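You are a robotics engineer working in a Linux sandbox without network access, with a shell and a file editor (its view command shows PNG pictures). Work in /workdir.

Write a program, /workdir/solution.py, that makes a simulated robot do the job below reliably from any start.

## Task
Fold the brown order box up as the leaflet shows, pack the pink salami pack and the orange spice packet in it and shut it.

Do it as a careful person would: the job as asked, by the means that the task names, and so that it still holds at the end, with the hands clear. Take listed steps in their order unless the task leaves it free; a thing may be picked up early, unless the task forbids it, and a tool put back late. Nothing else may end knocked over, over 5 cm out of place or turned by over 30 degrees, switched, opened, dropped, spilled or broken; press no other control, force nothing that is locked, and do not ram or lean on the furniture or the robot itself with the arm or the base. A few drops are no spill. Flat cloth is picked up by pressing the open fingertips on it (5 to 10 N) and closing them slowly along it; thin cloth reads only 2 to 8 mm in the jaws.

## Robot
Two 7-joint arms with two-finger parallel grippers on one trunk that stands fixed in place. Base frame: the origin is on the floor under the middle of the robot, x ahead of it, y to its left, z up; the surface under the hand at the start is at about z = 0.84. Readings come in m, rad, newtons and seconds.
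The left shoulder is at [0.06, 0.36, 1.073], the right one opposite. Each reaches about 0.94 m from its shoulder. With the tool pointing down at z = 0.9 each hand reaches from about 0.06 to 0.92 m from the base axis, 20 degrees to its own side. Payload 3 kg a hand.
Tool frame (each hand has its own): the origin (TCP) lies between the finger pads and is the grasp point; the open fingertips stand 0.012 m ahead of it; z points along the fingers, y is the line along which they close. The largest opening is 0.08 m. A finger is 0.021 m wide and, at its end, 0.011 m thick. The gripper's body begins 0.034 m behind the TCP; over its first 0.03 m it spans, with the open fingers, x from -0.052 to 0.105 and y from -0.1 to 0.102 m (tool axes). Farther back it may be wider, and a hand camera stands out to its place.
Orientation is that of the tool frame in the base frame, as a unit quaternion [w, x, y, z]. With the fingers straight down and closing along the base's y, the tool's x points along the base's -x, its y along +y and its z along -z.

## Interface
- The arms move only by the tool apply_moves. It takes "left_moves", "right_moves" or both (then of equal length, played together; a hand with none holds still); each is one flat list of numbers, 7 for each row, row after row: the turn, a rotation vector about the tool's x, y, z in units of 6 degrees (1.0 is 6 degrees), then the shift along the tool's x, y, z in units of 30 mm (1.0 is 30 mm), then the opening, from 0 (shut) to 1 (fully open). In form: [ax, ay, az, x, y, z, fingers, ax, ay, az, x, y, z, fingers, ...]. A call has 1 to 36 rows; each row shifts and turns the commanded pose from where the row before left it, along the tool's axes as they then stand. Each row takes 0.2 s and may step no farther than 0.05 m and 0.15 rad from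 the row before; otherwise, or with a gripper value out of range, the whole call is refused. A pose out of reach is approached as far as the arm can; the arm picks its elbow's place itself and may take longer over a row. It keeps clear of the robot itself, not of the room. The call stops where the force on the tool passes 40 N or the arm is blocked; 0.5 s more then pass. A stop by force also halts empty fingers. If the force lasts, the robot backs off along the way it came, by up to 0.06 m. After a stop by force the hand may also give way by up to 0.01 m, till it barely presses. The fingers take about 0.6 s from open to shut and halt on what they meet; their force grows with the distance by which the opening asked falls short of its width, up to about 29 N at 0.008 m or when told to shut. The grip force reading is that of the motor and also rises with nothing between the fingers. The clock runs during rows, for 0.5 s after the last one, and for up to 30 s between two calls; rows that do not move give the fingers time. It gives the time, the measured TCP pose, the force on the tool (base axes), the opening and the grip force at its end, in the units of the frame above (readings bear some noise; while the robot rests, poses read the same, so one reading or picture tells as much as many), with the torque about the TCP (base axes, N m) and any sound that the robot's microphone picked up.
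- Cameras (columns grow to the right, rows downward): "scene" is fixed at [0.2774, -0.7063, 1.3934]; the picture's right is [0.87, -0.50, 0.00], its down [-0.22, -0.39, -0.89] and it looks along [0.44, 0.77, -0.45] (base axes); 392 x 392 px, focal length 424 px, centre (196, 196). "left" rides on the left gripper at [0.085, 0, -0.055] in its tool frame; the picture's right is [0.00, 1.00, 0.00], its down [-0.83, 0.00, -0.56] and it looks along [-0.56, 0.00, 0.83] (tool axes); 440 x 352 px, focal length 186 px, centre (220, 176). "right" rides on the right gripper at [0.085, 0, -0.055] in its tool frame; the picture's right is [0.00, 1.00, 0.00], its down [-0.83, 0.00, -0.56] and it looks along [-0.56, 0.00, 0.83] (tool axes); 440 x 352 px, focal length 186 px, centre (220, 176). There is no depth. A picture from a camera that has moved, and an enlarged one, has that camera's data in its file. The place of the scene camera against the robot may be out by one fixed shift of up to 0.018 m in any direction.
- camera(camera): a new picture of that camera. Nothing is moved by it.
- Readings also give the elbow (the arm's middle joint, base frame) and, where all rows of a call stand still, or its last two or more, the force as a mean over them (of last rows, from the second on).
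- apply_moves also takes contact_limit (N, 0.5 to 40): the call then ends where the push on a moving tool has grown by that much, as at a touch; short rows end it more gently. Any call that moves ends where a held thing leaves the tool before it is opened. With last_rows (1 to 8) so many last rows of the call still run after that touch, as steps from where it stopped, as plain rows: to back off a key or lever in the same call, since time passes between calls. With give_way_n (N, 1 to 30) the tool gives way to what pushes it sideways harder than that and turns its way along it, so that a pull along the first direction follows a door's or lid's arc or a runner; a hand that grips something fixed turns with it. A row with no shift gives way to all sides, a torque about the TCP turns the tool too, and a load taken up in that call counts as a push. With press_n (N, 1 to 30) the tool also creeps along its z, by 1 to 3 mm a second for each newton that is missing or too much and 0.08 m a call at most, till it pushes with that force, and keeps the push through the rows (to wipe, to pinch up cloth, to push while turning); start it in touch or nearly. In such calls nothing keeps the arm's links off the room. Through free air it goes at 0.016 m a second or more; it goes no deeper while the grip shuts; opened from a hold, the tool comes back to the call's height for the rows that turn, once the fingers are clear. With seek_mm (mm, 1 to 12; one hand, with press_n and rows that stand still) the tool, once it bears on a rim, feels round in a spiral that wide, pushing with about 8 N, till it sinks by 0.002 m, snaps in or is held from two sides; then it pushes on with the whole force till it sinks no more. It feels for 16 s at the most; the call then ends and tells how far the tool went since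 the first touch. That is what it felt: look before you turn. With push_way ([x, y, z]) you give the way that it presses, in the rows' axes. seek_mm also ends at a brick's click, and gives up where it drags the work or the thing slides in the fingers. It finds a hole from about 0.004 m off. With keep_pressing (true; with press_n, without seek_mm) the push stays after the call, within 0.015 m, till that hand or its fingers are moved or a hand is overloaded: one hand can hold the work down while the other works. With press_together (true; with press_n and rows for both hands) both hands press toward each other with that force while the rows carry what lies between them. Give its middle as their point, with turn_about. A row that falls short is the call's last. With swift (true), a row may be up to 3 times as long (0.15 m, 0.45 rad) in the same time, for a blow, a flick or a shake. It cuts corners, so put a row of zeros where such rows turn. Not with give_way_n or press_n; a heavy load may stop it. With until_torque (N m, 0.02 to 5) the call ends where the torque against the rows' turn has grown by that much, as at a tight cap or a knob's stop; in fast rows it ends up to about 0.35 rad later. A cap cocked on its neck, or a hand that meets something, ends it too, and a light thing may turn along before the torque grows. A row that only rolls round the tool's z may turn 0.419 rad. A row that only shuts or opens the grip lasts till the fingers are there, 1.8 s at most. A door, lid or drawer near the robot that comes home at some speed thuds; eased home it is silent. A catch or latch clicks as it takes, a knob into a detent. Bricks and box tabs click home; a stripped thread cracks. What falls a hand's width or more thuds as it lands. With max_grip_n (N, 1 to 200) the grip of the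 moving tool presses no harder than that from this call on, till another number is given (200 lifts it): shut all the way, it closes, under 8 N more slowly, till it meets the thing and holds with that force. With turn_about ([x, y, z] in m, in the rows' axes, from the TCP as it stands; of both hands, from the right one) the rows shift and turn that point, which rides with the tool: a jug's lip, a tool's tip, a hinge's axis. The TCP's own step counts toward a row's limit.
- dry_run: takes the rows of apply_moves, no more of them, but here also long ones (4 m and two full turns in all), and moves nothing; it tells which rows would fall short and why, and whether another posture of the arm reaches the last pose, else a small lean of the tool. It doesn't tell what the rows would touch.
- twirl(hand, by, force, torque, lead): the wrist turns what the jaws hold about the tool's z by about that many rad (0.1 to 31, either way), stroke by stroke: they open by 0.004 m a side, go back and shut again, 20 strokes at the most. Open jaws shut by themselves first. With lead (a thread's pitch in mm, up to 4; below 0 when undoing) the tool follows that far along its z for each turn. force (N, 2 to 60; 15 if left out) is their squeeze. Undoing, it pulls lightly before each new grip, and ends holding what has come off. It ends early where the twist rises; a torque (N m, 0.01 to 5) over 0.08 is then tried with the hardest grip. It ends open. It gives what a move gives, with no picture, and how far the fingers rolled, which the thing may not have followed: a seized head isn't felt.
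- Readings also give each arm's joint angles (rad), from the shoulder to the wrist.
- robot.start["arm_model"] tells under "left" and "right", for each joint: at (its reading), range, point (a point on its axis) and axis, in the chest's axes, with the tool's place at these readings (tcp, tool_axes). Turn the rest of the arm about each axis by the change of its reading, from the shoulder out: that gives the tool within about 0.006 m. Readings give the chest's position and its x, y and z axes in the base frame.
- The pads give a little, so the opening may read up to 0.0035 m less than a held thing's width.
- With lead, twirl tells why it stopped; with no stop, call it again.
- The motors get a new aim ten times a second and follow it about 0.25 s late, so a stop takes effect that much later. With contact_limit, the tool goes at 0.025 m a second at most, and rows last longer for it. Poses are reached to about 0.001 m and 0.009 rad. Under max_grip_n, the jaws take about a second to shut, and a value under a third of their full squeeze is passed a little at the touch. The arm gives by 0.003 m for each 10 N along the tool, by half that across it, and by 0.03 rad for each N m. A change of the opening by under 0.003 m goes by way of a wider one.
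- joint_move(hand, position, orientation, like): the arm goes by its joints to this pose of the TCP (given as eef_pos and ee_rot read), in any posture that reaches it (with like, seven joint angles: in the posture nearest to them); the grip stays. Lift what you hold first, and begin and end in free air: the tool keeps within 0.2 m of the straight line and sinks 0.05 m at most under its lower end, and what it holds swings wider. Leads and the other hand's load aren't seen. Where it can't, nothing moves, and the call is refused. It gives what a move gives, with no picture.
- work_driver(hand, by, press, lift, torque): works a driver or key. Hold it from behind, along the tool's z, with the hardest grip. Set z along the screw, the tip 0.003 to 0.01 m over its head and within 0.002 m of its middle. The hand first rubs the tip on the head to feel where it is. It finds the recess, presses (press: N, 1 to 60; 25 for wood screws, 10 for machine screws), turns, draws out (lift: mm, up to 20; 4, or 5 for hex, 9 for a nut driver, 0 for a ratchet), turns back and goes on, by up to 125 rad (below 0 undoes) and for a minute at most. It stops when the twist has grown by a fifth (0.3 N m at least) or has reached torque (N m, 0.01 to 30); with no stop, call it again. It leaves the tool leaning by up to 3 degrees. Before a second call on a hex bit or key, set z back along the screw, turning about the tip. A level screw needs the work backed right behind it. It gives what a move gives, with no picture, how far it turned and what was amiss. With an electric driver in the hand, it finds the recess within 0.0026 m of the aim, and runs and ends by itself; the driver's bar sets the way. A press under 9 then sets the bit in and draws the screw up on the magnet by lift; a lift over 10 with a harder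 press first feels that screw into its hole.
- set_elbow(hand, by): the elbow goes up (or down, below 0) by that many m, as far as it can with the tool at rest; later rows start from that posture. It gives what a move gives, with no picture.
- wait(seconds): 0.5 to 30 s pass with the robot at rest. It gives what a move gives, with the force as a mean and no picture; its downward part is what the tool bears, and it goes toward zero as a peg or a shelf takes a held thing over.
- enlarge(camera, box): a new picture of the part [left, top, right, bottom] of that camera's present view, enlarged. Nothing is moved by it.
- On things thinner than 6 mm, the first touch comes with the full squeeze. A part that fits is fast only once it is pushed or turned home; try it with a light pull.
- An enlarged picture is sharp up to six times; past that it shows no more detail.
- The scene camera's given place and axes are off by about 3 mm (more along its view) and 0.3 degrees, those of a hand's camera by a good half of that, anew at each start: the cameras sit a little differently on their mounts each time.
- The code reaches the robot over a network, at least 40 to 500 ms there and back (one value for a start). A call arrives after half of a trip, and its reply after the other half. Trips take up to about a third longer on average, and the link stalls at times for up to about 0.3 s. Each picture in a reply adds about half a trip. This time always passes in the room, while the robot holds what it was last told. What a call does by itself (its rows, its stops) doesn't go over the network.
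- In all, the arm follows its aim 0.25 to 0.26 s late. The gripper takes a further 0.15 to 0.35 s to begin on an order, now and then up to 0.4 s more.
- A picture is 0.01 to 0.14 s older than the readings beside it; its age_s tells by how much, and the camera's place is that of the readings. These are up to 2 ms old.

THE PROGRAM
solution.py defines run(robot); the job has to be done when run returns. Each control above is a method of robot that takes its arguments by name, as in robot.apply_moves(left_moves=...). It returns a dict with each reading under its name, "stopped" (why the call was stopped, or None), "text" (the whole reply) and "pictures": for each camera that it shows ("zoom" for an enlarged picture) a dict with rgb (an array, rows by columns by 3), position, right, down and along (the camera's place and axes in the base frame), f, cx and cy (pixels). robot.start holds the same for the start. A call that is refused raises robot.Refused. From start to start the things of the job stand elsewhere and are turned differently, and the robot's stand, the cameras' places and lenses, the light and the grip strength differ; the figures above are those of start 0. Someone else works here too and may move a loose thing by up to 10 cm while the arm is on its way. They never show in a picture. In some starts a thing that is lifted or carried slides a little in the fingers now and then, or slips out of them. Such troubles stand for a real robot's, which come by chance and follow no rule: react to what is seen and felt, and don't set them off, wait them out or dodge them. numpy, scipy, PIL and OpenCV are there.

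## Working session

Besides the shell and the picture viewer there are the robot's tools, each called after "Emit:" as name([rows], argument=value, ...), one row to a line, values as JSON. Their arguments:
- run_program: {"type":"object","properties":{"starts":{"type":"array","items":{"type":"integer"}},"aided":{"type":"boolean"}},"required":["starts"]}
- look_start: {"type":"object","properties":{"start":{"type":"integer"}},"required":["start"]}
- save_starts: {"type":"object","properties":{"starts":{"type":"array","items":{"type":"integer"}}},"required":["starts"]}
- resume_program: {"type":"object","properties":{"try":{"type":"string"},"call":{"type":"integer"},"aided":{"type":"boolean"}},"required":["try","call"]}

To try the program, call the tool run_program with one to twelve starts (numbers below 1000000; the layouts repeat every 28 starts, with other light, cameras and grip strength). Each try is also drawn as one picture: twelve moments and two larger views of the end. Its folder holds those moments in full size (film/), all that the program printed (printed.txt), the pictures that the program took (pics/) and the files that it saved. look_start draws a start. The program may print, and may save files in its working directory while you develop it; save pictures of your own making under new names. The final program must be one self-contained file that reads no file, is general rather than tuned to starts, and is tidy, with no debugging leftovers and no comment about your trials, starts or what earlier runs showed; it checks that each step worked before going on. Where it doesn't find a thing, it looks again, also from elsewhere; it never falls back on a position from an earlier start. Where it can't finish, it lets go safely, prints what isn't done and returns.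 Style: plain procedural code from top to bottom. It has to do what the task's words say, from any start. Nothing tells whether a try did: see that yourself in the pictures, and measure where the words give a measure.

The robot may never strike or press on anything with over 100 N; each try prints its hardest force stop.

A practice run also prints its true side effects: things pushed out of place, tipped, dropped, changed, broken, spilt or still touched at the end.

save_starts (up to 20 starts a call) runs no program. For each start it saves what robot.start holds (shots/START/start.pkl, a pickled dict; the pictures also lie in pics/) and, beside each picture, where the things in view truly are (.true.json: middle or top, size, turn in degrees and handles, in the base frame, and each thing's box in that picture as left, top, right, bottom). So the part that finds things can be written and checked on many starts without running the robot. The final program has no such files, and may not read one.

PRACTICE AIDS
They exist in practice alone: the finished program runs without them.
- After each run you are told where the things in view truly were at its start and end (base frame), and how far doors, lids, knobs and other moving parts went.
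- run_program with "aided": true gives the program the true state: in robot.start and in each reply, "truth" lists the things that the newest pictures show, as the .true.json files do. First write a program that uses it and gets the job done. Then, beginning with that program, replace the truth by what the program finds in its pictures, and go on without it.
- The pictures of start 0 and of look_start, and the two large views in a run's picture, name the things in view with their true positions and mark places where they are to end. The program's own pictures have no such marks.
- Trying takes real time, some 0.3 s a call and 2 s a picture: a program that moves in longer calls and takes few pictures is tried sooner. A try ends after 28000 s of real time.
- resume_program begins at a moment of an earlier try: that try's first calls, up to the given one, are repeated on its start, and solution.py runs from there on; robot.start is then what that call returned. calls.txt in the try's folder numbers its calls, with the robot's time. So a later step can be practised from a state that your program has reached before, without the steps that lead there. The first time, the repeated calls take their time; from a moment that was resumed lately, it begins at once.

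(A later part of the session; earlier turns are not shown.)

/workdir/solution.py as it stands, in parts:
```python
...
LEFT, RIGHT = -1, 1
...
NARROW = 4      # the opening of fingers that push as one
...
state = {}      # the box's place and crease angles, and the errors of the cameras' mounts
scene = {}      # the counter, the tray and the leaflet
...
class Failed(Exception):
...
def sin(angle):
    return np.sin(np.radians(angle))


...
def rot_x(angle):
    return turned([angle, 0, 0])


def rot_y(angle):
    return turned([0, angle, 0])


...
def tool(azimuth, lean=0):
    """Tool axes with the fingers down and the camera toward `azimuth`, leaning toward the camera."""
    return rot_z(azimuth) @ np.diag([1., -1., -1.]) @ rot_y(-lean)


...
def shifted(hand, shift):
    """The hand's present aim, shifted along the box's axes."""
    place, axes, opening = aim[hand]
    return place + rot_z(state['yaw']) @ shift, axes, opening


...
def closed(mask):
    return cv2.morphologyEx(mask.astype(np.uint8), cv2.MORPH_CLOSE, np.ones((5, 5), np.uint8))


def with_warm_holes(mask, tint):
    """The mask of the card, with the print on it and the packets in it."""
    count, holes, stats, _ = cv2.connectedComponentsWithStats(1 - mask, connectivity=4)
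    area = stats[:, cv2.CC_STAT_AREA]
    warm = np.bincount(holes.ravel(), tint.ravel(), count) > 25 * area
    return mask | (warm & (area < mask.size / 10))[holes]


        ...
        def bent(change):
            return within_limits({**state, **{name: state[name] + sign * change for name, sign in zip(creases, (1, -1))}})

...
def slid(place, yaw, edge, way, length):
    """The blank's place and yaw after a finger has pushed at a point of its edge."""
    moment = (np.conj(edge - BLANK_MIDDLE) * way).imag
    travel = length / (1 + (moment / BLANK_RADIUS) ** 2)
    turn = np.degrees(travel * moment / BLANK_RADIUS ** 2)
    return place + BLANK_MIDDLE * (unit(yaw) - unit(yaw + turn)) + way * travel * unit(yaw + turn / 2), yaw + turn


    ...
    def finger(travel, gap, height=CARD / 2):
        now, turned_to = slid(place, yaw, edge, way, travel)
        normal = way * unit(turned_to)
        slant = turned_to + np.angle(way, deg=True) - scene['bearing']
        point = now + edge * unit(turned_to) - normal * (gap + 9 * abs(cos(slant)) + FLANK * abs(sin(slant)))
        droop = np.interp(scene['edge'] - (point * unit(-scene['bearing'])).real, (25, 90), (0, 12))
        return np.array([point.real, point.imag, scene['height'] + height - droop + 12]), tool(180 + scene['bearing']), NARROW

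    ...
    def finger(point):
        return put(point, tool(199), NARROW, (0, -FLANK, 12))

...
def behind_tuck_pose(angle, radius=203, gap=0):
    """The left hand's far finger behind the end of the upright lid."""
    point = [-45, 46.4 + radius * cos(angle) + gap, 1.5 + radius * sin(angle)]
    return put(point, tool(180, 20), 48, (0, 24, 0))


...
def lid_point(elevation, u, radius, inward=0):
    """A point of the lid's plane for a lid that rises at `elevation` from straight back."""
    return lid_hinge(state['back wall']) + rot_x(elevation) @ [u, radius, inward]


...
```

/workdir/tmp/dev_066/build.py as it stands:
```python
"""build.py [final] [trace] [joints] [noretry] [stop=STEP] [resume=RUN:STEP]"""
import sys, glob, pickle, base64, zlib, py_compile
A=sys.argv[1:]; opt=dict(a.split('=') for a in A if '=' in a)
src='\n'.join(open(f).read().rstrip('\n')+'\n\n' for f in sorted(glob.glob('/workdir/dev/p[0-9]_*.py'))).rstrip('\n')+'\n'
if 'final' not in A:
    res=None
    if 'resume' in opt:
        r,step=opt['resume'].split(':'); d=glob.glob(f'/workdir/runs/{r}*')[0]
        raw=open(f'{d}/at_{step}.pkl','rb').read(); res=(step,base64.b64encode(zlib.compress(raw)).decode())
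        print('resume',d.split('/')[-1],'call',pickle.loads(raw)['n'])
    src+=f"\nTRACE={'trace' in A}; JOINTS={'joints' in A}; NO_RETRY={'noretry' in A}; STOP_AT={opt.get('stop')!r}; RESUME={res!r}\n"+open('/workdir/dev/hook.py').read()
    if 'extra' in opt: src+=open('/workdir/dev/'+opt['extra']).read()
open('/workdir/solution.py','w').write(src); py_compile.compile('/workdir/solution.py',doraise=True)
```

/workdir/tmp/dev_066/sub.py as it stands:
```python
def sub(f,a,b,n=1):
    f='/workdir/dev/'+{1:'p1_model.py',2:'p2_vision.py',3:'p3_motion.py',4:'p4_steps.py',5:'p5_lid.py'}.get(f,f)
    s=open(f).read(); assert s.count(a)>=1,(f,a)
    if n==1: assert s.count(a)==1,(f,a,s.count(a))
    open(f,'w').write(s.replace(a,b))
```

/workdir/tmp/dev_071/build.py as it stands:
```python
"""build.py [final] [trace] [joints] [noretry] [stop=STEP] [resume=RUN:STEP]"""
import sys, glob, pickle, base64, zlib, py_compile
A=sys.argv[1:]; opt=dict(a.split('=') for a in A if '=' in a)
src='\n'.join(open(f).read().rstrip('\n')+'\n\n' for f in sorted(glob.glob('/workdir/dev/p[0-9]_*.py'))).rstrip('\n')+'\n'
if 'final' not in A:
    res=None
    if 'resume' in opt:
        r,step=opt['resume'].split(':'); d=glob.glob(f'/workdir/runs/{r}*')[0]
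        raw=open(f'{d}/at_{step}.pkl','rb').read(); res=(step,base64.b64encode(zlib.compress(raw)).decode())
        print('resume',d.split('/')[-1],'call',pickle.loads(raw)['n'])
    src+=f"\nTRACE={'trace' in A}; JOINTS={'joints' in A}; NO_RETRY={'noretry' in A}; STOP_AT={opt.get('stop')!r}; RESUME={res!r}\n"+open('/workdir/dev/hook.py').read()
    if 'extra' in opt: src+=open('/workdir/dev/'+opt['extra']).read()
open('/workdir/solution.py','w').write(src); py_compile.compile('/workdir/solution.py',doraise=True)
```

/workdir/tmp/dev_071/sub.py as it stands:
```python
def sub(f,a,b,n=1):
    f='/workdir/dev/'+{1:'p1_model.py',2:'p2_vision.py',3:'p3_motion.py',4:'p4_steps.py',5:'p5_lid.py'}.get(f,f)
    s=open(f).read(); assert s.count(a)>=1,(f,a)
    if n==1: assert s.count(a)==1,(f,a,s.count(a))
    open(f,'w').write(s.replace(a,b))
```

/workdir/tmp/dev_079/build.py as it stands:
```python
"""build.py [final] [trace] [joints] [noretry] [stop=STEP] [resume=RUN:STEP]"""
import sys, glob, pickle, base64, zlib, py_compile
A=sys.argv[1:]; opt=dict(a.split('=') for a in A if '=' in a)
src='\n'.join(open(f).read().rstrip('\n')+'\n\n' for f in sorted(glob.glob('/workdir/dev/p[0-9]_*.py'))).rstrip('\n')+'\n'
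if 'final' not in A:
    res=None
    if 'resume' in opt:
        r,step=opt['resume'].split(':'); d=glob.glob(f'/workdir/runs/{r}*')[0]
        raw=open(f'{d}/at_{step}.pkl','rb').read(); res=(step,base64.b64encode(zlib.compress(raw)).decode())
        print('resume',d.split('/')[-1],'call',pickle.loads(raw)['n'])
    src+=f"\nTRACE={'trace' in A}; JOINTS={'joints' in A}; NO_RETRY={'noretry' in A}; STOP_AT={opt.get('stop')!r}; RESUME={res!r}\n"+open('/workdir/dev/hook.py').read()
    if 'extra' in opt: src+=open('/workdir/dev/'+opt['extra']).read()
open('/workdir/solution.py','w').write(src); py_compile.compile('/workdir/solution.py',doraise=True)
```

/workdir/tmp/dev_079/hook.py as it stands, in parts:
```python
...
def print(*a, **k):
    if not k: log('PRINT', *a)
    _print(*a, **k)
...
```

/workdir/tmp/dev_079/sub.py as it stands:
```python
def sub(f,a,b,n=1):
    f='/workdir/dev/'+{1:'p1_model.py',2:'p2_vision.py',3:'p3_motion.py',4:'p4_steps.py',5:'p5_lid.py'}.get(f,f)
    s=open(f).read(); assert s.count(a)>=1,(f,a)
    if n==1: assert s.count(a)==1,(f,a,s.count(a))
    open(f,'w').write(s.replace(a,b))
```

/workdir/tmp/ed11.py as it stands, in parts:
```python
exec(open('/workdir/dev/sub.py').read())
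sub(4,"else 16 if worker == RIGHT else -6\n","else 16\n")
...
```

```bash
cd /workdir; cat dev/p3_motion.py dev/p4_steps.py
```

```text
# ---------------------------------------------------------------- moving the hands

def note(reply):
    """Keep a reply's readings and sounds."""
    for hand in BOTH:
        name = NAME[hand]
        if name + '_eef_pos' in reply:
            w, x, y, z = reply[name + '_ee_rot']
            reading[hand] = {'place': np.array(reply[name + '_eef_pos']) * 1000,
                             'axes': Rotation.from_quat([x, y, z, w]).as_matrix(),
                             'opening': reply[name + '_gripper_width'] * 1000,
                             'joints': reply.get(name + '_joint angles'),
                             'force': np.array(reply.get(name + '_mean force', reply[name + '_ft_force']))}
    sounds.extend(line for line in reply['text'].split('\n') if line.startswith('heard'))
    return reply


def resync(hand):
    """Take the hand's aim from its readings; under load the arm stands short of its aim."""
    now = reading[hand]
    give = now['force'] * [0.15, 0.15, 0.4] if np.linalg.norm(now['force']) > 3 else 0
    aim[hand] = (now['place'] - give, now['axes'], aim[hand][2])


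def move(robot, hand, *poses, step=30, swing=7, slack=12, again=True, **options):
    """Take a hand through poses, in straight rows of at most `step` mm and `swing` degrees.

    With a contact limit among the options, it tells whether the hand touched something.
    After a mere jolt to either hand, or when card has slid out from between open fingers,
    it goes on once, more slowly.
    """
    pressing.pop(hand, None)
    rows, goals = [], []
    for number, (place, axes, opening) in enumerate(poses):
        start, start_axes, _ = aim[hand]
        spin = spin_between(start_axes, axes)
        count = int(np.ceil(max(1, np.linalg.norm(place - start) / step, np.linalg.norm(spin) / swing)))
        for k in range(count):
            shift = (place - start) / count @ start_axes @ turned(spin * k / count)
            rows.append([*spin / count / 6, *shift / 30, opening / 80])
            goals.append(number)
        aim[hand] = (place, axes, opening)
    for first in range(0, len(rows), 36):
        numbers = [float(number) for row in rows[first:first + 36] for number in row]
        reply = note(robot.apply_moves(**{NAME[hand] + '_moves': numbers}, **options))
        if reply['stopped']:
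            break
    miss = np.linalg.norm(reading[hand]['place'] - aim[hand][0])
    short = 'out of reach' in reply['text']
    if reply['stopped'] or short:
        resync(hand)
    elif 'press_n' in options:
        axes = aim[hand][1]
        resync(hand)
        aim[hand] = (aim[hand][0], axes, aim[hand][2])
    elif miss > 2 and np.linalg.norm(reading[hand]['force']) < 2.5:
        resync(hand)
    if reply['stopped'] and 'contact_limit' in options:
        return True
    harmless = 'limit at 4[01] N|held thing left' if aim[hand][2] > NARROW else 'limit at 4[01] N'
    halt = re.search(rf'row (\d+) .({NAME[hand]}.*({harmless})|{NAME[-hand]}.*limit at 4\d N)', reply['stopped'] or '')
    if halt and again:
        resync(-hand)
        if -hand in pressing:
            bear_down(robot, -hand, pressing[-hand])
        rest = poses[goals[first + int(halt[1]) - 1]:]
        return move(robot, hand, *rest, step=step / 2, swing=swing, slack=slack, again=False, **options)
    require(not reply['stopped'], f"the {NAME[hand]} hand was stopped: {reply['stopped']}")
    require(not short or miss < slack, f'the {NAME[hand]} hand cannot reach its place')
    return False


def sink_to(robot, hand, pose):
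    """Come down to a pose just over the counter, in steps that take out what the arm misses it by."""
    for _ in range(4):
        resync(hand)
        above = reading[hand]['place'][2] - pose[0][2]
        if above < 0.45:
            break
        move(robot, hand, backed_off(pose, 0, 0.3 * above - 0.2))


def swing_to(robot, hand, pose, posture):
    """Go to a pose by the joints, in the arm's posture that is nearest to the given one."""
    x, y, z, w = Rotation.from_matrix(pose[1]).as_quat().tolist()
    note(robot.joint_move(hand=NAME[hand], position=(pose[0] / 1000).tolist(), orientation=[w, x, y, z],
                          like=[float(angle) for angle in posture]))
    resync(hand)


def grip(robot, hand, opening, **options):
    move(robot, hand, (*aim[hand][:2], opening), **options)


def push(robot, hand, force, way, *poses, **options):
    """Run through poses, or stand, while pushing steadily along `way` of the box frame."""
    way = (rot_z(state['yaw']) @ way @ aim[hand][1]).tolist()
    move(robot, hand, *(poses or [aim[hand]] * 8), press_n=force, push_way=way, **options)


def push_till_felt(robot, hand, force, way, **options):
    for _ in range(4):
        push(robot, hand, force, way, **options)
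        if -reading[hand]['force'] @ rot_z(state['yaw']) @ way > 0.6 * force:
            return
    raise Failed(f'the {NAME[hand]} hand did not meet the card')


def bear_down(robot, hand, force):
    """Press down, and keep pressing while the other hand works."""
    push_till_felt(robot, hand, force, -UP, keep_pressing=True)
    pressing[hand] = force


def ease_off(robot, hand):
    resync(hand)
    move(robot, hand, (reading[hand]['place'], *aim[hand][1:]))


def pinch(robot, hand, what):
    grip(robot, hand, 0, max_grip_n=200)
    require(0.8 < reading[hand]['opening'] < 6, f'the {NAME[hand]} hand did not get hold of the {what}')


def carry(robot, hand, goal):
    """Slide the box, which the hand holds, to a goal (x, y, yaw) on the counter."""
    place, axes, opening = aim[hand]
    point, axes = to_box(place), rot_z(-state['yaw']) @ axes
    state.update(zip(('x', 'y', 'yaw'), goal))
    move(robot, hand, put(point, axes, opening, (0, 0, 0)), step=10, swing=3.5)


# ---------------------------------------------------------------- looking

def view_pose(target, azimuth, distance, height):
    """The pose whose camera has `target` in the clear part of its picture, from that side and height."""
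    eye = target + [distance * cos(azimuth), distance * sin(azimuth), height]
    axes = tool(azimuth, bearing([height, distance]) - 20)
    return eye - axes @ CAMERA_PLACE, axes, 80


def go_near(robot, hand, pose):
    """Take a free hand to a high pose, or as near to it as the arm reaches with ease, in a plain posture.

    On a slanting counter the left elbow goes out instead, since the right arm passes close before it.
    """
    place, axes, opening = pose
    across, aside, along = (place - [*SHOULDER[hand], SHOULDER_HEIGHT]) @ axes - [0, 0, 210]
    too_far = max(0, np.hypot(np.hypot(across, aside) - 88, along) - 660)
    inward = axes @ [across, aside, along] / np.linalg.norm([across, aside, along]) * [1, 1, 0]
    resync(hand)
    move(robot, hand, (place - too_far * inward, axes, opening), step=45, swing=8, slack=60)
    joints = reading[hand]['joints']
    slew = hand * np.radians(bearing((place - 210 * axes[:, 2])[:2] - SHOULDER[hand]))
    roll = (slew - hand * np.radians(bearing(axes[:, 1]) - 90) + np.pi) % (2 * np.pi) - np.pi
    with suppress(robot.Refused):
        if hand == LEFT and slanting():
            swing_to(robot, hand, aim[hand], [slew + 1.5, -1.2, -1.1, joints[3], -0.7, 1.6, roll + 0.5])
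        elif abs(joints[0]) > 0.6 or abs(joints[2]) > 1.5 or joints[5] < 0.3:
            swing_to(robot, hand, aim[hand], [slew / 2, 0.1, slew / 2, joints[3], 0, 1.3, roll])


def take_view(robot, hand, pose=None):
    if pose is not None:
        go_near(robot, hand, pose)
    return make_view(note(robot.camera(camera=NAME[hand]))['pictures'][NAME[hand]], hand)


def watch_pose(hand, height=320):
    """Where a hand waits, high on its own side of the box, with the whole box in sight."""
    azimuth = min(150, state['yaw'] + 90 - 90 * hand)
    return view_pose(put([0, 20, 60], np.eye(3), spot=(0, 0, 0))[0], azimuth, 280, height)


def park(robot, hand):
    """Take a hand out of the other one's way, to before its own shoulder."""
    place = [*SHOULDER[hand], scene['height'] + 300] + rot_z(scene['bearing']) @ [370, -162 * hand, 0]
    go_near(robot, hand, (place, tool(180 + scene['bearing']), 80))


def look(robot, hands, expected=None, height=320):
    """Withdraw the given hands and measure the box with their cameras."""
    fit_box([take_view(robot, hand, watch_pose(hand, height)) for hand in hands], expected or {})


def blank_middle():
    return put([0, BLANK_MIDDLE.imag, 0], np.eye(3), spot=(0, 0, 0))[0]


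def look_at_blank(robot):
    views = [take_view(robot, LEFT, view_pose(blank_middle(), 180 + scene['bearing'], 150, 380))]
    search_place(views, range(-180, 180, 6))
    fit_box(views, {})
    require(covered(views) > 0.85, 'the flat box does not look as it should')


def find_blank(robot):
    """Find the flat blank: from where the hands stand, else from above several places."""
    tries = [(LEFT, None), (RIGHT, None)]
    tries += [(LEFT, view_pose(np.array([x, y, scene['height']]), 180, 150, 400))
              for x, y in ((650, 250), (650, 0), (600, 500), (350, 650))]
    for hand, pose in tries:
        try:
            if pose:
                park(robot, RIGHT)
            views = [take_view(robot, hand, pose)]
            search_place(views, range(-180, 180, 8))
            fit_edges(views, {'x': 30, 'y': 30, 'yaw': 10})
            if covered(views) > 0.85:
                return
        except Failed:
            continue
    raise Failed('the flat box was not found')


def search_packet(robot, hand, name):
    """Look down on where a packet was last seen, then about the right of the box; gives the packets seen with it."""
    places = [scene[name]] if name in scene else []
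    places += [660 * rot_z(bearing(box_origin()) - turn)[:2, 0] for turn in (36, 52, 20, 6)]
    for place in places:
        found = find_packets(take_view(robot, hand, view_pose(np.array([*place, scene['height']]), 200, 60, 320)))
        if name in found:
            return found
    raise Failed(f'the {name} was not found')


def feel_counter_top(robot):
    axes = rot_z(-state['yaw']) @ tool(180)
    move(robot, LEFT, put([-30, 0, 60], axes), put([-30, 0, 15], axes), step=45)
    push_till_felt(robot, LEFT, 6, -UP)
    scene['height'] = reading[LEFT]['place'][2] - 12 - CARD
    move(robot, LEFT, shifted(LEFT, [0, 0, 100]))


def feel_counter_edge(robot, hand, target):
    """Where the counter's edge crosses the line from the robot toward a place on it, well before the shoulder."""
    way = rot_z(min(bearing(target), 36))[:, 0]
    axes = tool(bearing(-way))
    start = way * max(440, np.linalg.norm(target) - 260) + (scene['height'] + 12) * UP
    move(robot, hand, (start + 110 * UP, axes, NARROW), (start + 15 * UP, axes, NARROW), step=45)
    require(not move(robot, hand, (start - 10 * UP, axes, NARROW), contact_limit=8), 'the counter is too near')
    require(move(robot, hand, (start - 10 * UP + 220 * way, axes, NARROW), contact_limit=8), 'the counter is too far')
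    push_till_felt(robot, hand, 5, way @ rot_z(state['yaw']))
    touch = reading[hand]['place'] + 8 * way
    move(robot, hand, (touch - 30 * way, axes, NARROW), (touch - 30 * way + 200 * UP, axes, NARROW), step=45)
    return touch[:2]


def find_leaflet(robot, tray):
    """The near left corner of the leaflet, which stands behind the tray and is known by its brown drawings.

    If it shows from nowhere, all the room behind the tray is kept clear.
    """
    frame = rot_z(scene['bearing'])
    for along in (30, 110, -50):
        target = [*tray, scene['height']] + frame @ [90, along, 0]
        view = take_view(robot, RIGHT, view_pose(target, 180 + scene['bearing'], 170, 330))
        box_mask = cv2.dilate(silhouette(view, state), np.ones((11, 11), np.uint8))
        drawings = [unproject(view, pixels, 55) @ frame for pixels in blobs(view['card'] & ~box_mask, 150)]
        low = [points for points in drawings
               if 200 < points[:, 0].min() - scene['edge'] < 320 and points[:, 1].max() < scene['tray'][1] + 380]
        if low:
            leftmost = max(low, key=lambda points: points[:, 1].max())
            return np.array([leftmost[:, 0].min() - 5, leftmost[:, 1].max() + 50])
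    return np.array([scene['edge'] + 240, scene['tray'][1] + 300])


def survey(robot):
    """Find the blank, the packets on their tray, the counter's top and edge, and the leaflet."""
    find_blank(robot)
    found = find_packets(take_view(robot, RIGHT))
    for name in PACKETS:
        if name not in found:
            park(robot, LEFT)
            found.update(search_packet(robot, RIGHT, name))
        scene[name] = found[name][0]
    tray = np.mean([scene[name] for name in PACKETS], axis=0)
    park(robot, RIGHT)
    look_at_blank(robot)
    feel_counter_top(robot)
    left = feel_counter_edge(robot, LEFT, 0.8 * box_origin()[:2] + 0.2 * tray)
    park(robot, LEFT)
    right = feel_counter_edge(robot, RIGHT, tray)
    scene['bearing'] = bearing(left - right) - 90
    frame = rot_z(scene['bearing'])[:2, :2]
    scene['edge'], scene['tray'] = left @ frame[:, 0], tray @ frame
    scene['leaflet'] = find_leaflet(robot, tray)
    park(robot, RIGHT)


def calibrate(robot):
    """Measure how the cameras sit on the hands, from views of the flat blank from several sides."""
    views = []
    for hand, distance, azimuths in ((RIGHT, 230, (215, 255, 295)), (LEFT, 150, (225, 160, 95))):
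        park(robot, -hand)
        for azimuth in azimuths:
            views.append(take_view(robot, hand, view_pose(blank_middle(), azimuth + scene['bearing'], distance, 330)))
    go_near(robot, LEFT, watch_pose(LEFT))
    mounts = {('mount', hand, k): 2.5 if k < 3 else 0.3 for hand in BOTH for k in range(6)}
    fit_edges(views, {'x': 20, 'y': 20, 'yaw': 10, 'blur': 1, **mounts})
    require(covered(views) > 0.8, 'the flat box does not look as it should')


# ---------------------------------------------------------------- laying the blank ready

def counter_goal(inward, along, yaw):
    """The (x, y, yaw) of a place given from the counter's edge."""
    x, y, _ = rot_z(scene['bearing']) @ [scene['edge'] + inward, along, 0]
    return x, y, yaw + scene['bearing']


def work_line(tray_room):
    """How far along the counter the box is worked on: clear of tray and leaflet, within both arms' reach."""
    shoulder = SHOULDER[RIGHT] @ rot_z(scene['bearing'])[:2, :2]
    within_reach = shoulder[1] + np.sqrt(max(0, 745 ** 2 - (scene['edge'] + 70 - shoulder[0]) ** 2))
    return max(scene['tray'][1] + tray_room, scene['leaflet'][1] + 10, within_reach)


def slanting():
    """Whether the counter runs away from the right arm so steeply that no one place on it suits both hands."""
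    return scene['bearing'] > 15


def work_place(tray_room, worker=None):
    """Where the box is worked on, square to the counter.

    On a slanting counter it is turned square to the robot for a given hand's work: close to edge and tray
    for the right hand, which else falls short, and farther in for the left one, which else is cramped.
< truncated lines 329-557 >
...ose(side, u, lean, angle, opening=0, rise=0):
    """The fingers on the front wall's upper edge, near one of its ends."""
    point = [side * u, -46.4 - 50 * cos(angle), 1.5 + 50 * sin(angle) + rise]
    return put(point, rot_x(90 - angle) @ tool(90 - 90 * side, lean), opening, (0, 0, 0))


def turn_up_front_wall(robot):
    """Pinch the front wall where it sticks out, turn it up, and slide the blank back onto the counter."""
    def wall(angle, opening=0, rise=0):
        return front_pinch_pose(RIGHT, 62, 12, angle, opening, rise)

    tilt = max(0, scene['bearing'] / 4)     # on a slanting counter, a level hand would bring the arm against the trunk
    grip(robot, RIGHT, 40)
    swing_to(robot, RIGHT, backed_off(wall(tilt, 40), 34, 120), [0.91, 0.74, 0.26, 2.08, -2.06, 1.57, 1.19])
    move(robot, RIGHT, backed_off(wall(tilt, 40), 34), step=40)
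    move(robot, RIGHT, wall(tilt, 40), step=15)
    pinch(robot, RIGHT, 'front wall')
    state['front wall'] = 44
    move(robot, RIGHT, *[wall(angle) for angle in np.linspace(tilt, 94, 19)[1:]])
    move(robot, RIGHT, *[wall(angle, rise=0.5) for angle in (88, 82, 75, 68)])
    carry(robot, RIGHT, work_place(340, LEFT))
    if not slanting():      # there the wrist would come too near to the left shoulder
        move(robot, RIGHT, wall(61), wall(54))
    grip(robot, RIGHT, 60 if slanting() else 40)
    move(robot, RIGHT, backed_off(aim[RIGHT], 40), backed_off(aim[RIGHT], 40, 60))
    look(robot, BOTH, {'front wall': 44})


def fold_front_wall(robot):
    """Raise the front wall, and push it far over so that it stays upright."""
    def finger(angle, radius=50, gap=0):
        point = [-20, -46.4 - gap, 1.5] + rot_x(-angle) @ [0, -radius, -1.5]
        return put(point, tool(-90), NARROW, (-9, 0, 12))

    if state['front wall'] < 25:
        turn_up_front_wall(robot)
        require(state['front wall'] > 25, 'the front wall did not come up')
    holder = tool(0, 25)
    move(robot, RIGHT, put([145, 0, 90], holder, 72), put([145, 0, 30], holder, 72), step=40)
    move(robot, RIGHT, put([145, 0, 12], holder, 72, (9, 0, 12)), step=20)
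    bear_down(robot, RIGHT, 30)

    now = np.interp(state['front wall'], (40, 90), (20, 90))
    move(robot, LEFT, finger(80, 110, 50), finger(now, 50, 14), step=40)
    move(robot, LEFT, *[finger(angle) for angle in np.linspace(now, 130, 22)], step=8)
    move(robot, LEFT, *[finger(angle) for angle in np.linspace(130, 146, 6)])
    push(robot, LEFT, 28, np.array([0, 0.4, -0.92]), *[aim[LEFT]] * 12)
    move(robot, LEFT, *[finger(angle) for angle in np.linspace(150, 80, 19)])
    move(robot, LEFT, finger(75, 50, 10), shifted(LEFT, [-80, -20, 70]))
    ease_off(robot, RIGHT)
    move(robot, RIGHT, shifted(RIGHT, [20, 0, 80]))
    look(robot, BOTH, {'front wall': 84, ('front ear', LEFT): -9, ('front ear', RIGHT): -9})
    require(state['front wall'] > 77, 'the front wall does not stay upright')


# ---------------------------------------------------------------- the side walls

def hold_front_wall(robot, hand):
    """Pinch the front wall, and hold the box down by it."""
    u, lean = (62, 34) if hand == LEFT else (56, 28)
    pose = front_pinch_pose(hand, u, lean, state['front wall'], 32)
    move(robot, hand, backed_off(pose, 60, 60), backed_off(pose, 45), step=40)
    move(robot, hand, pose, step=15)
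    pinch(robot, hand, 'front wall')
    move(robot, hand, front_pinch_pose(hand, u, lean, 88, rise=0.5))
    state['front wall'] = 88
    if slanting():
        carry(robot, hand, work_place(240, -hand))
    bear_down(robot, hand, 12)


def release(robot, hand, opening):
    ease_off(robot, hand)
    grip(robot, hand, opening)
    move(robot, hand, backed_off(aim[hand], 60))


def fold_back_ear(robot, side):
    """Push the ear in by its outer corner, then stroke it against the back wall."""
    wall = state['back wall']
    pushed_wall, leans = (max(76, wall), (28, 28, 25, 18, 15)) if side == RIGHT else (88, (20, 20, 14, 8, 8))

    def corner(ear, wall, yaw, lean, gap):
        point = [0, 46.4, 1.5] + rot_x(wall) @ [side * (84.9 + 42.6 * cos(ear)), 42, 42.6 * sin(ear)]
        return put(point, tool(-90 + side * yaw, lean), 80, (3, side * (54 + gap), 4))

    def stroke(u, gap):
        point = [side * u, 44.9 + 38 * cos(wall) / sin(wall) - gap, 38]
        return put(point, tool(-90, leans[4]), 64, (-9, side * 46, 12))

    start = corner(0, wall, 45, leans[0], 10)
    move(robot, side, backed_off(start, 70, 30), backed_off(start, 40), step=40)
    move(robot, side, start, step=15)
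    move(robot, side, corner(0, wall, 45, leans[0], -2), corner(12, pushed_wall, 42, leans[1], -2),
         corner(30, pushed_wall, 25, leans[2], -2), corner(55, (pushed_wall + wall) / 2, 5, leans[3], 0), step=6, swing=4.5)
    move(robot, side, stroke(100, 20), stroke(86, 26), stroke(68, 28), stroke(55, 19), stroke(49, 9), step=8)
    move(robot, side, stroke(55, 20), stroke(68, 29), stroke(86, 31), step=6)
    move(robot, side, stroke(106, 29), backed_off(stroke(106, 29), 60), step=20)


def fold_front_ear(robot, side):
    """Push the ear in from the front and stroke it against the front wall, keeping well away from its crease."""
    def finger(u, v, z=36):
        return put([side * u, v, z], tool(-90), 48, (9, side * 38, 12))

    move(robot, side, finger(108, -92, 100), finger(108, -92))
    stroke = [finger(108, -45), finger(103, -29), finger(88, -25), finger(72, -25), finger(59, -30), finger(52, -37)]
    require(not move(robot, side, *stroke, step=8, contact_limit=15), 'the front ear jammed')
    move(robot, side, finger(64, -32), finger(92, -32), step=7)
    move(robot, side, finger(110, -32), finger(130, -31, 70))


def lift_side(robot, side):
    """Bend the end of the side strip up, so that a finger gets under it."""
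    def arc(angle):
        return np.array([side * 64 * cos(angle), 0, 64 * sin(angle) + min(9, 0.45 * angle)])

    def finger(z):
        return put([side * 224, -24, z], tool(-90), NARROW, (0, side * FLANK, 12))

    move(robot, side, finger(60), step=40)
    move(robot, side, finger(7))
    sink_to(robot, side, finger(1.2))
    lift_edge(robot, side, 6, np.array([-side, 0, 0]), arc, (0, -side, 0), (0, 12, 28, 45))
    move(robot, side, *[shifted(side, arc(angle) - arc(45)) for angle in (38, 30, 22)])
    move(robot, side, shifted(side, [side * 15, 0, 0]))


def raise_side(robot, side, low):
    """Scoop the side strip up against the ears, from the height `low`, and bend its end over them."""
    def finger(u, z, opening=80, lean=20):
        return put([side * u, -22, z], rot_y(side * lean) @ tool(-90), opening, (0, -side * opening / 2, 12))

    move(robot, side, finger(232, 60), finger(230, low), finger(214, low), step=20)
    angles = np.arange(10, 91, 4)
    move(robot, side, *[finger(84.3 + radius * cos(angle), radius * sin(angle) - 11, np.interp(angle, (40, 90), (80, 40)))
                        for angle, radius in zip(angles, np.interp(angles, (8, 30), (128, 123)))])
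    move(robot, side, *[finger(88 + 46 * cos(angle), 63 + 46 * sin(angle), 36, angle / 6) for angle in range(100, 171, 10)])
    move(robot, side, finger(52, 92, 36, 28), finger(100, 102, 40), finger(160, 100, 40), step=12)


def wall_pose(side, z, opening, lean=0):
    """The fingers astride a side wall."""
    return put([side * 85, -12, z], tool(-90, lean), opening)


def roll_side(robot, side, lean):
    """Roll the inner wall down over the ears with one finger."""
    def finger(u, z, opening=64):
        return put([side * u, -12, z], tool(-90, lean), opening, (0, side * opening / 2, 12))

    move(robot, side, finger(190, 135), finger(190, 94), step=40)
    move(robot, side, finger(150, 94), finger(110, 97), finger(75, 92), finger(63, 78), finger(61, 54), step=8)
    move(robot, side, finger(61, 53, 48), finger(61, 53, 32), finger(61, 50, 32), step=4)
    move(robot, side, finger(62, 40, 30), finger(64, 28, 28), finger(68, 26, 24), step=6)


def squeeze_side(robot, side, lean):
    """Squeeze the double wall together. Where its tab sticks on the base, easing the grip lets it go on."""
    move(robot, side, wall_pose(side, 23 + 0.3 * lean, 0, lean), step=2, max_grip_n=200)
    for _ in range(8):
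        grip(robot, side, 0, max_grip_n=200)
        if reading[side]['opening'] < 10.3:
            break
        move(robot, side, *[aim[side]] * 4, max_grip_n=3)
    require(7 < reading[side]['opening'] < 12, 'the inner wall did not roll in')
    state.update({('outer wall', side): 90, ('wall top', side): 70, ('inner wall', side): 110})


def click_home(robot, side, heard_before):
    """Slide the lightly closed fingers down the double wall till its tab clicks into the base."""
    move(robot, side, *[aim[side]] * 4, max_grip_n=5)
    for force in (12, 20, 30, 30):
        if not any('click' in sound for sound in sounds[heard_before:]):
            push(robot, side, force, -UP)
    require(any('click' in sound for sound in sounds[heard_before:]), "the side wall's tab did not click home")
    locked = [(name, side) for name in ('front ear', 'back ear', 'outer wall', 'wall top', 'inner wall')]
    state.update(dict.fromkeys(locked, 90))
    done.update(locked)
    ease_off(robot, side)
    grip(robot, side, 24, max_grip_n=200)


def seat_side_wall(robot, side):
    """Press a side wall fully home with the palm."""
    move(robot, side, wall_pose(side, 30, 24), step=15)
    move(robot, side, wall_pose(side, 21, 24), step=5)
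    push_till_felt(robot, side, 25, -UP)


def raise_outer_wall(robot, side):
    """Fold in a side's ears and raise its strip, while the other hand holds the front wall."""
    hold_front_wall(robot, -side)
    look(robot, [side])
    if state['outer wall', side] > 20:
        return
    ears = {('back ear', side): 80, ('front ear', side): 85}
    fold_back_ear(robot, side)
    fold_front_ear(robot, side)
    look(robot, [side], {'back wall': state['back wall'] - 10 * (side == RIGHT), **ears})
    require(all(state[ear] > 30 for ear in ears), 'the ears do not stay folded in')
    state.update(ears)
    done.update(ears)
    sticks_out = inset(side * 214, -12) < -25
    if not sticks_out:
        lift_side(robot, side)
    raise_side(robot, side, -18 if sticks_out else 7)
    held = {key: state[key] for key in ('x', 'y', 'yaw')}
    look(robot, [side], {('outer wall', side): 46, ('wall top', side): 33})
    state.update(held)
    require(state['outer wall', side] > 20, 'the side wall did not come up')


def behind_tuck_pose(angle, radius=203, gap=0):
    """The left hand's far finger behind the end of the upright lid."""
    point = [-45, 46.4 + radius * cos(angle) + gap, 1.5 + radius * sin(angle)]
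    return put(point, tool(180, 20), 48, (0, 24, 0))


def hold_back_wall_upright(robot):
    """Change the left hand's hold from the front wall to the tuck; the right one steadies the box meanwhile.

    The back ear passes under the side wall's top only while that is still open.
    """
    def strip(z):
        return put([130, -8, z], tool(-90, 10), 80, (0, 0, 0))

    if state['inner wall', RIGHT] < 70:
        move(robot, RIGHT, strip(175), strip(135), step=40)
        move(robot, RIGHT, strip(92), step=15)
        pinch(robot, RIGHT, 'side strip')
    else:
        move(robot, RIGHT, wall_pose(RIGHT, 130, 50, 10), wall_pose(RIGHT, 27, 50, 10), step=20)
        grip(robot, RIGHT, 0)
    release(robot, LEFT, 48)
    go_near(robot, LEFT, watch_pose(LEFT))
    now = bearing(card_point('tuck', 0, 251)[1:] - [46.4, 1.5])
    move(robot, LEFT, behind_tuck_pose(now + 18, 260), behind_tuck_pose(now, 240), behind_tuck_pose(now, 204, 22), step=40)
    move(robot, LEFT, *[behind_tuck_pose(angle) for angle in np.linspace(now, 92, 18)])
    move(robot, LEFT, tuck_pinch_pose(88, 8, 4, 24, lean=20), step=8)
    pinch(robot, LEFT, 'tuck')
    bear_down(robot, LEFT, 5)
    release(robot, RIGHT, 80)
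    look(robot, [RIGHT], {'back wall': 88, 'lid': 8, 'tuck': 4})
    require(state['back wall'] > 81, 'the back wall did not come upright')


def build_right_side(robot):
    if ('inner wall', RIGHT) in done:
        return
    raise_outer_wall(robot, RIGHT)
    goal = work_place(240, RIGHT)
    if np.hypot(*box_origin()[:2] - goal[:2]) > 15:
        ease_off(robot, LEFT)
        carry(robot, LEFT, goal)
        bear_down(robot, LEFT, 12)
        look(robot, [RIGHT])
    hold_back_wall_upright(robot)
    heard_before = len(sounds)
    roll_side(robot, RIGHT, 10)
    squeeze_side(robot, RIGHT, 10)
    click_home(robot, RIGHT, heard_before)
    ease_off(robot, LEFT)
    grip(robot, LEFT, 48)
    move(robot, LEFT, shifted(LEFT, [0, 22, 0]), step=8)
    seat_side_wall(robot, RIGHT)
    grip(robot, RIGHT, 0)
    bear_down(robot, RIGHT, 16)
    state.update({'back wall': 83, 'lid': 3, 'tuck': 1})


def take_side_wall(robot, side, worker=None):
    """Hold the box by a side wall, leaning clear of the wing and the other arm, unless the hand does so already."""
    if reading[side]['force'][2] < 8:
        lean = np.interp(state['y'], (70, 170), (30, 38)) if side == RIGHT else 16
        pose = put([side * 85, -24, 63], tool(-90, lean), 30, (0, 0, -16))
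        move(robot, side, backed_off(pose, 60, 60), backed_off(pose, 50), step=40)
        move(robot, side, pose, step=12)
        grip(robot, side, 0, max_grip_n=200)
        require(7 < reading[side]['opening'] < 13, f'the {NAME[side]} hand did not get hold of the side wall')
        if slanting():
            carry(robot, side, work_place(240, worker))
        bear_down(robot, side, 14)


def open_lid_wide(robot):
    """Bend the lid back out of the way, with the left hand astride the tuck."""
    def finger(angle, beyond=0):
        radius, lean = np.interp(angle, (0, 70), (108, 125)) + beyond, np.interp(angle, (0, 70), (12, 0))
        point = [-45, 52 + radius * cos(angle), 64 + radius * sin(angle)]
        return put(point, rot_x(lean) @ tool(180, 20), 56, (0, -28, 12))

    if slanting():
        release(robot, LEFT, 48)
        release(robot, RIGHT, 30)
        look(robot, BOTH)
    if reading[RIGHT]['force'][2] < 8:
        take_side_wall(robot, RIGHT)
        move(robot, LEFT, finger(lid_elevation() + 12, 65), step=40)
    start = lid_elevation() + 12
    move(robot, LEFT, finger(start), step=10)
    for first, last in ((start, 40), (40, -8), (-8, 60)):
        move(robot, LEFT, *[finger(angle) for angle in np.linspace(first, last, 17)[1:]])
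    move(robot, LEFT, shifted(LEFT, [-150, -60, 40]))
    release(robot, RIGHT, 30)
    look(robot, BOTH, {'lid': -45})
    require(state['lid'] < -25, 'the lid does not stay open')


def build_left_side(robot):
    if ('inner wall', LEFT) in done:
        return
    raise_outer_wall(robot, LEFT)
    heard_before = len(sounds)
    roll_side(robot, LEFT, 0)
    squeeze_side(robot, LEFT, 0)
    click_home(robot, LEFT, heard_before)
    seat_side_wall(robot, LEFT)
    release(robot, LEFT, 24)
    release(robot, RIGHT, 32)
    look(robot, BOTH)
```

```bash
cd /workdir; cp solution.py tmp/sol_before_wrap.py; for f in dev/p[1-5]_*.py; do awk -v f=$f 'length>120 {print f":"FNR": "$0; getline; print "      next: "$0}' $f; done
```

```text
dev/p2_vision.py:40:             'tint': tint, 'card': with_warm_holes(card, tint), 'salami pack': closed(pink), 'spice packet': closed(orange)}
      next: 
dev/p2_vision.py:184:             return within_limits({**state, **{name: state[name] + sign * change for name, sign in zip(creases, (1, -1))}})
      next: 
dev/p2_vision.py:186:         state.update(bent(min(range(-32, 33, 4), key=lambda change: mismatch(views, bent(change)) + 6e-4 * abs(change))))
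      next: 
dev/p4_steps.py:67:         after, turned_to = slid(places[:, None, None], yaws[:, None, None], PUSH_EDGES[:, None], PUSH_WAYS[:, None], PUSH_LENGTHS)
      next:         finger = after + (PUSH_EDGES - 22 * PUSH_WAYS)[:, None] * unit(turned_to)
dev/p4_steps.py:99:         return np.array([point.real, point.imag, scene['height'] + height - droop + 12]), tool(180 + scene['bearing']), NARROW
      next: 
dev/p4_steps.py:169:     move(robot, LEFT, *[shifted(LEFT, arc(angle) - arc(42) - (42 - angle) / 7 * way) for angle in np.linspace(38.5, 14, 8)],
      next:          finger(low - 7 * way), finger(low - 13 * way), finger(low - 30 * way + 50 * UP))
dev/p4_steps.py:207:     move(robot, RIGHT, shifted(RIGHT, [0, -10, 20]), shifted(RIGHT, [70, -55, 55]), shifted(RIGHT, [150, -170, 130]), step=40)
      next:     if slanting():      # the fold would bring the left wrist too near to its shoulder
dev/p4_steps.py:212:     for first, last, lid, tuck in ((90, 110, 12, 10), (110, 130, 10, 6), (130, 148, 5, 0), (148, 120, 3, 0), (120, 81, 3, 0)):
      next:         angles = np.linspace(first, last, abs(last - first) // 5 + 2)[1:]
dev/p4_steps.py:348:          corner(30, pushed_wall, 25, leans[2], -2), corner(55, (pushed_wall + wall) / 2, 5, leans[3], 0), step=6, swing=4.5)
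      next:     move(robot, side, stroke(100, 20), stroke(86, 26), stroke(68, 28), stroke(55, 19), stroke(49, 9), step=8)
dev/p4_steps.py:389:     move(robot, side, *[finger(84.3 + radius * cos(angle), radius * sin(angle) - 11, np.interp(angle, (40, 90), (80, 40)))
      next:                         for angle, radius in zip(angles, np.interp(angles, (8, 30), (128, 123)))])
dev/p4_steps.py:391:     move(robot, side, *[finger(88 + 46 * cos(angle), 63 + 46 * sin(angle), 36, angle / 6) for angle in range(100, 171, 10)])
      next:     move(robot, side, finger(52, 92, 36, 28), finger(100, 102, 40), finger(160, 100, 40), step=12)
dev/p4_steps.py:491:     move(robot, LEFT, behind_tuck_pose(now + 18, 260), behind_tuck_pose(now, 240), behind_tuck_pose(now, 204, 22), step=40)
      next:     move(robot, LEFT, *[behind_tuck_pose(angle) for angle in np.linspace(now, 92, 18)])
dev/p5_lid.py:19:         point = lid_point(elevation, side * 77, 48) + rot_x(elevation) @ rot_y(-side * angle) @ [side * distance, 0, -1.5]
      next:         return put(point, rot_y(side * 22) @ tool(-90 + side * 12, 15), opening, (0, -side * opening / 2, 12))
dev/p5_lid.py:26:     move(robot, side, *[under(112 - 8 * t, low[1] + (high[1] - low[1]) * t, low[2] + (high[2] - low[2]) * sin(90 * t), 80 - 48 * t)
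      next:                         for t in np.linspace(0, 1, 9)[1:]])
dev/p5_lid.py:30:     move(robot, side, *[pinched(np.interp(t, (0, 0.4, 1), (72, 48, 55)), 90 * t) for t in np.linspace(0, 1, 17)[1:]], swing=8)
      next:     grip(robot, side, 12)
dev/p5_lid.py:109:     offsets = np.array([along + across * 1j for along in np.linspace(-length / 2, length / 2, 23) for across in (-4, 0, 4)])
      next:     fingers = [along + side * (width / 2 + 19) * 1j for along in (-11, 0, 11) for side in BOTH]
dev/p5_lid.py:222:         move(robot, LEFT, *[finger(elevation) for elevation in np.linspace(first, last, int(abs(last - first) / 4) + 2)])
      next:     move(robot, LEFT, finger(105, 0, 40))
```

```bash
cd /workdir; python3 - <<'E'
exec(open('/workdir/dev/sub.py').read())
def wrap(part, before, after, indent):
    sub(part, before+' '+after, before+'\n'+' '*indent+after)
wrap(2, "'card': with_warm_holes(card, tint),", "'salami pack': closed(pink)", 12)
wrap(2, "**{name: state[name] + sign * change", "for name, sign in zip(creases", 46)
wrap(2, "state.update(bent(min(range(-32, 33, 4),", "key=lambda change", 30)
wrap(4, "slid(places[:, None, None], yaws[:, None, None],", "PUSH_EDGES[:, None]", 32)
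sub(4, "        return np.array([point.real, point.imag, scene['height'] + height - droop + 12]), tool(180 + scene['bearing']), NARROW",
       "        return (np.array([point.real, point.imag, scene['height'] + height - droop + 12]),\n                tool(180 + scene['bearing']), NARROW)")
wrap(4, "- (42 - angle) / 7 * way)", "for angle in np.linspace(38.5", 24)
wrap(4, "shifted(RIGHT, [70, -55, 55]),", "shifted(RIGHT, [150, -170, 130])", 9)
wrap(4, "(130, 148, 5, 0),", "(148, 120, 3, 0)", 35)
wrap(4, "5, leans[3], 0),", "step=6, swing=4.5", 9)
wrap(4, "radius * sin(angle) - 11,", "np.interp(angle, (40, 90), (80, 40))", 31)
wrap(4, "36, angle / 6)", "for angle in range(100, 171, 10)", 24)
wrap(4, "behind_tuck_pose(now, 240),", "behind_tuck_pose(now, 204, 22)", 9)
sub(5, "        point = lid_point(elevation, side * 77, 48) + rot_x(elevation) @ rot_y(-side * angle) @ [side * distance, 0, -1.5]",
       "        point = (lid_point(elevation, side * 77, 48)\n                 + rot_x(elevation) @ rot_y(-side * angle) @ [side * distance, 0, -1.5])")
wrap(5, "low[1] + (high[1] - low[1]) * t,", "low[2] + (high[2]", 30)
wrap(5, "(72, 48, 55)), 90 * t)", "for t in np.linspace(0, 1, 17)", 24)
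wrap(5, "np.array([along + across * 1j", "for along in np.linspace(-length", 24)
wrap(5, "*[finger(elevation)", "for elevation in np.linspace(first", 28)
E
python3 dev/build.py final; awk 'length>120' solution.py; python3 -c "
import ast
print(ast.dump(ast.parse(open('solution.py').read()))==ast.dump(ast.parse(open('tmp/sol_before_wrap.py').read())))"; cp -r dev tmp/dev_080; cp solution.py tmp/final_080.py; tail -20 solution.py
```

```text
True
         build_left_side, prepare_right_wing, prepare_left_wing, prepare_tuck, place_for_packing, pack_salami,
         pack_spice, bring_lid_over, shut_lid]


def begin(robot):
    note(robot.start)
    scene.update(height=840., bearing=0.)
    state.update(dict.fromkeys(CREASES, 0), x=0., y=0., yaw=0., blur=0.)
    state.update({('mount', hand, k): 0. for hand in BOTH for k in range(6)})
    for hand in BOTH:
        aim[hand] = (reading[hand]['place'], reading[hand]['axes'], 80)


def run(robot):
    begin(robot)
    for number, step in enumerate(STEPS):
        if not attempt(robot, step):
            print('Not done:', ', '.join(left.__name__.replace('_', ' ') for left in STEPS[number:]))
            return
    print('The box is folded, packed and shut.')
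```

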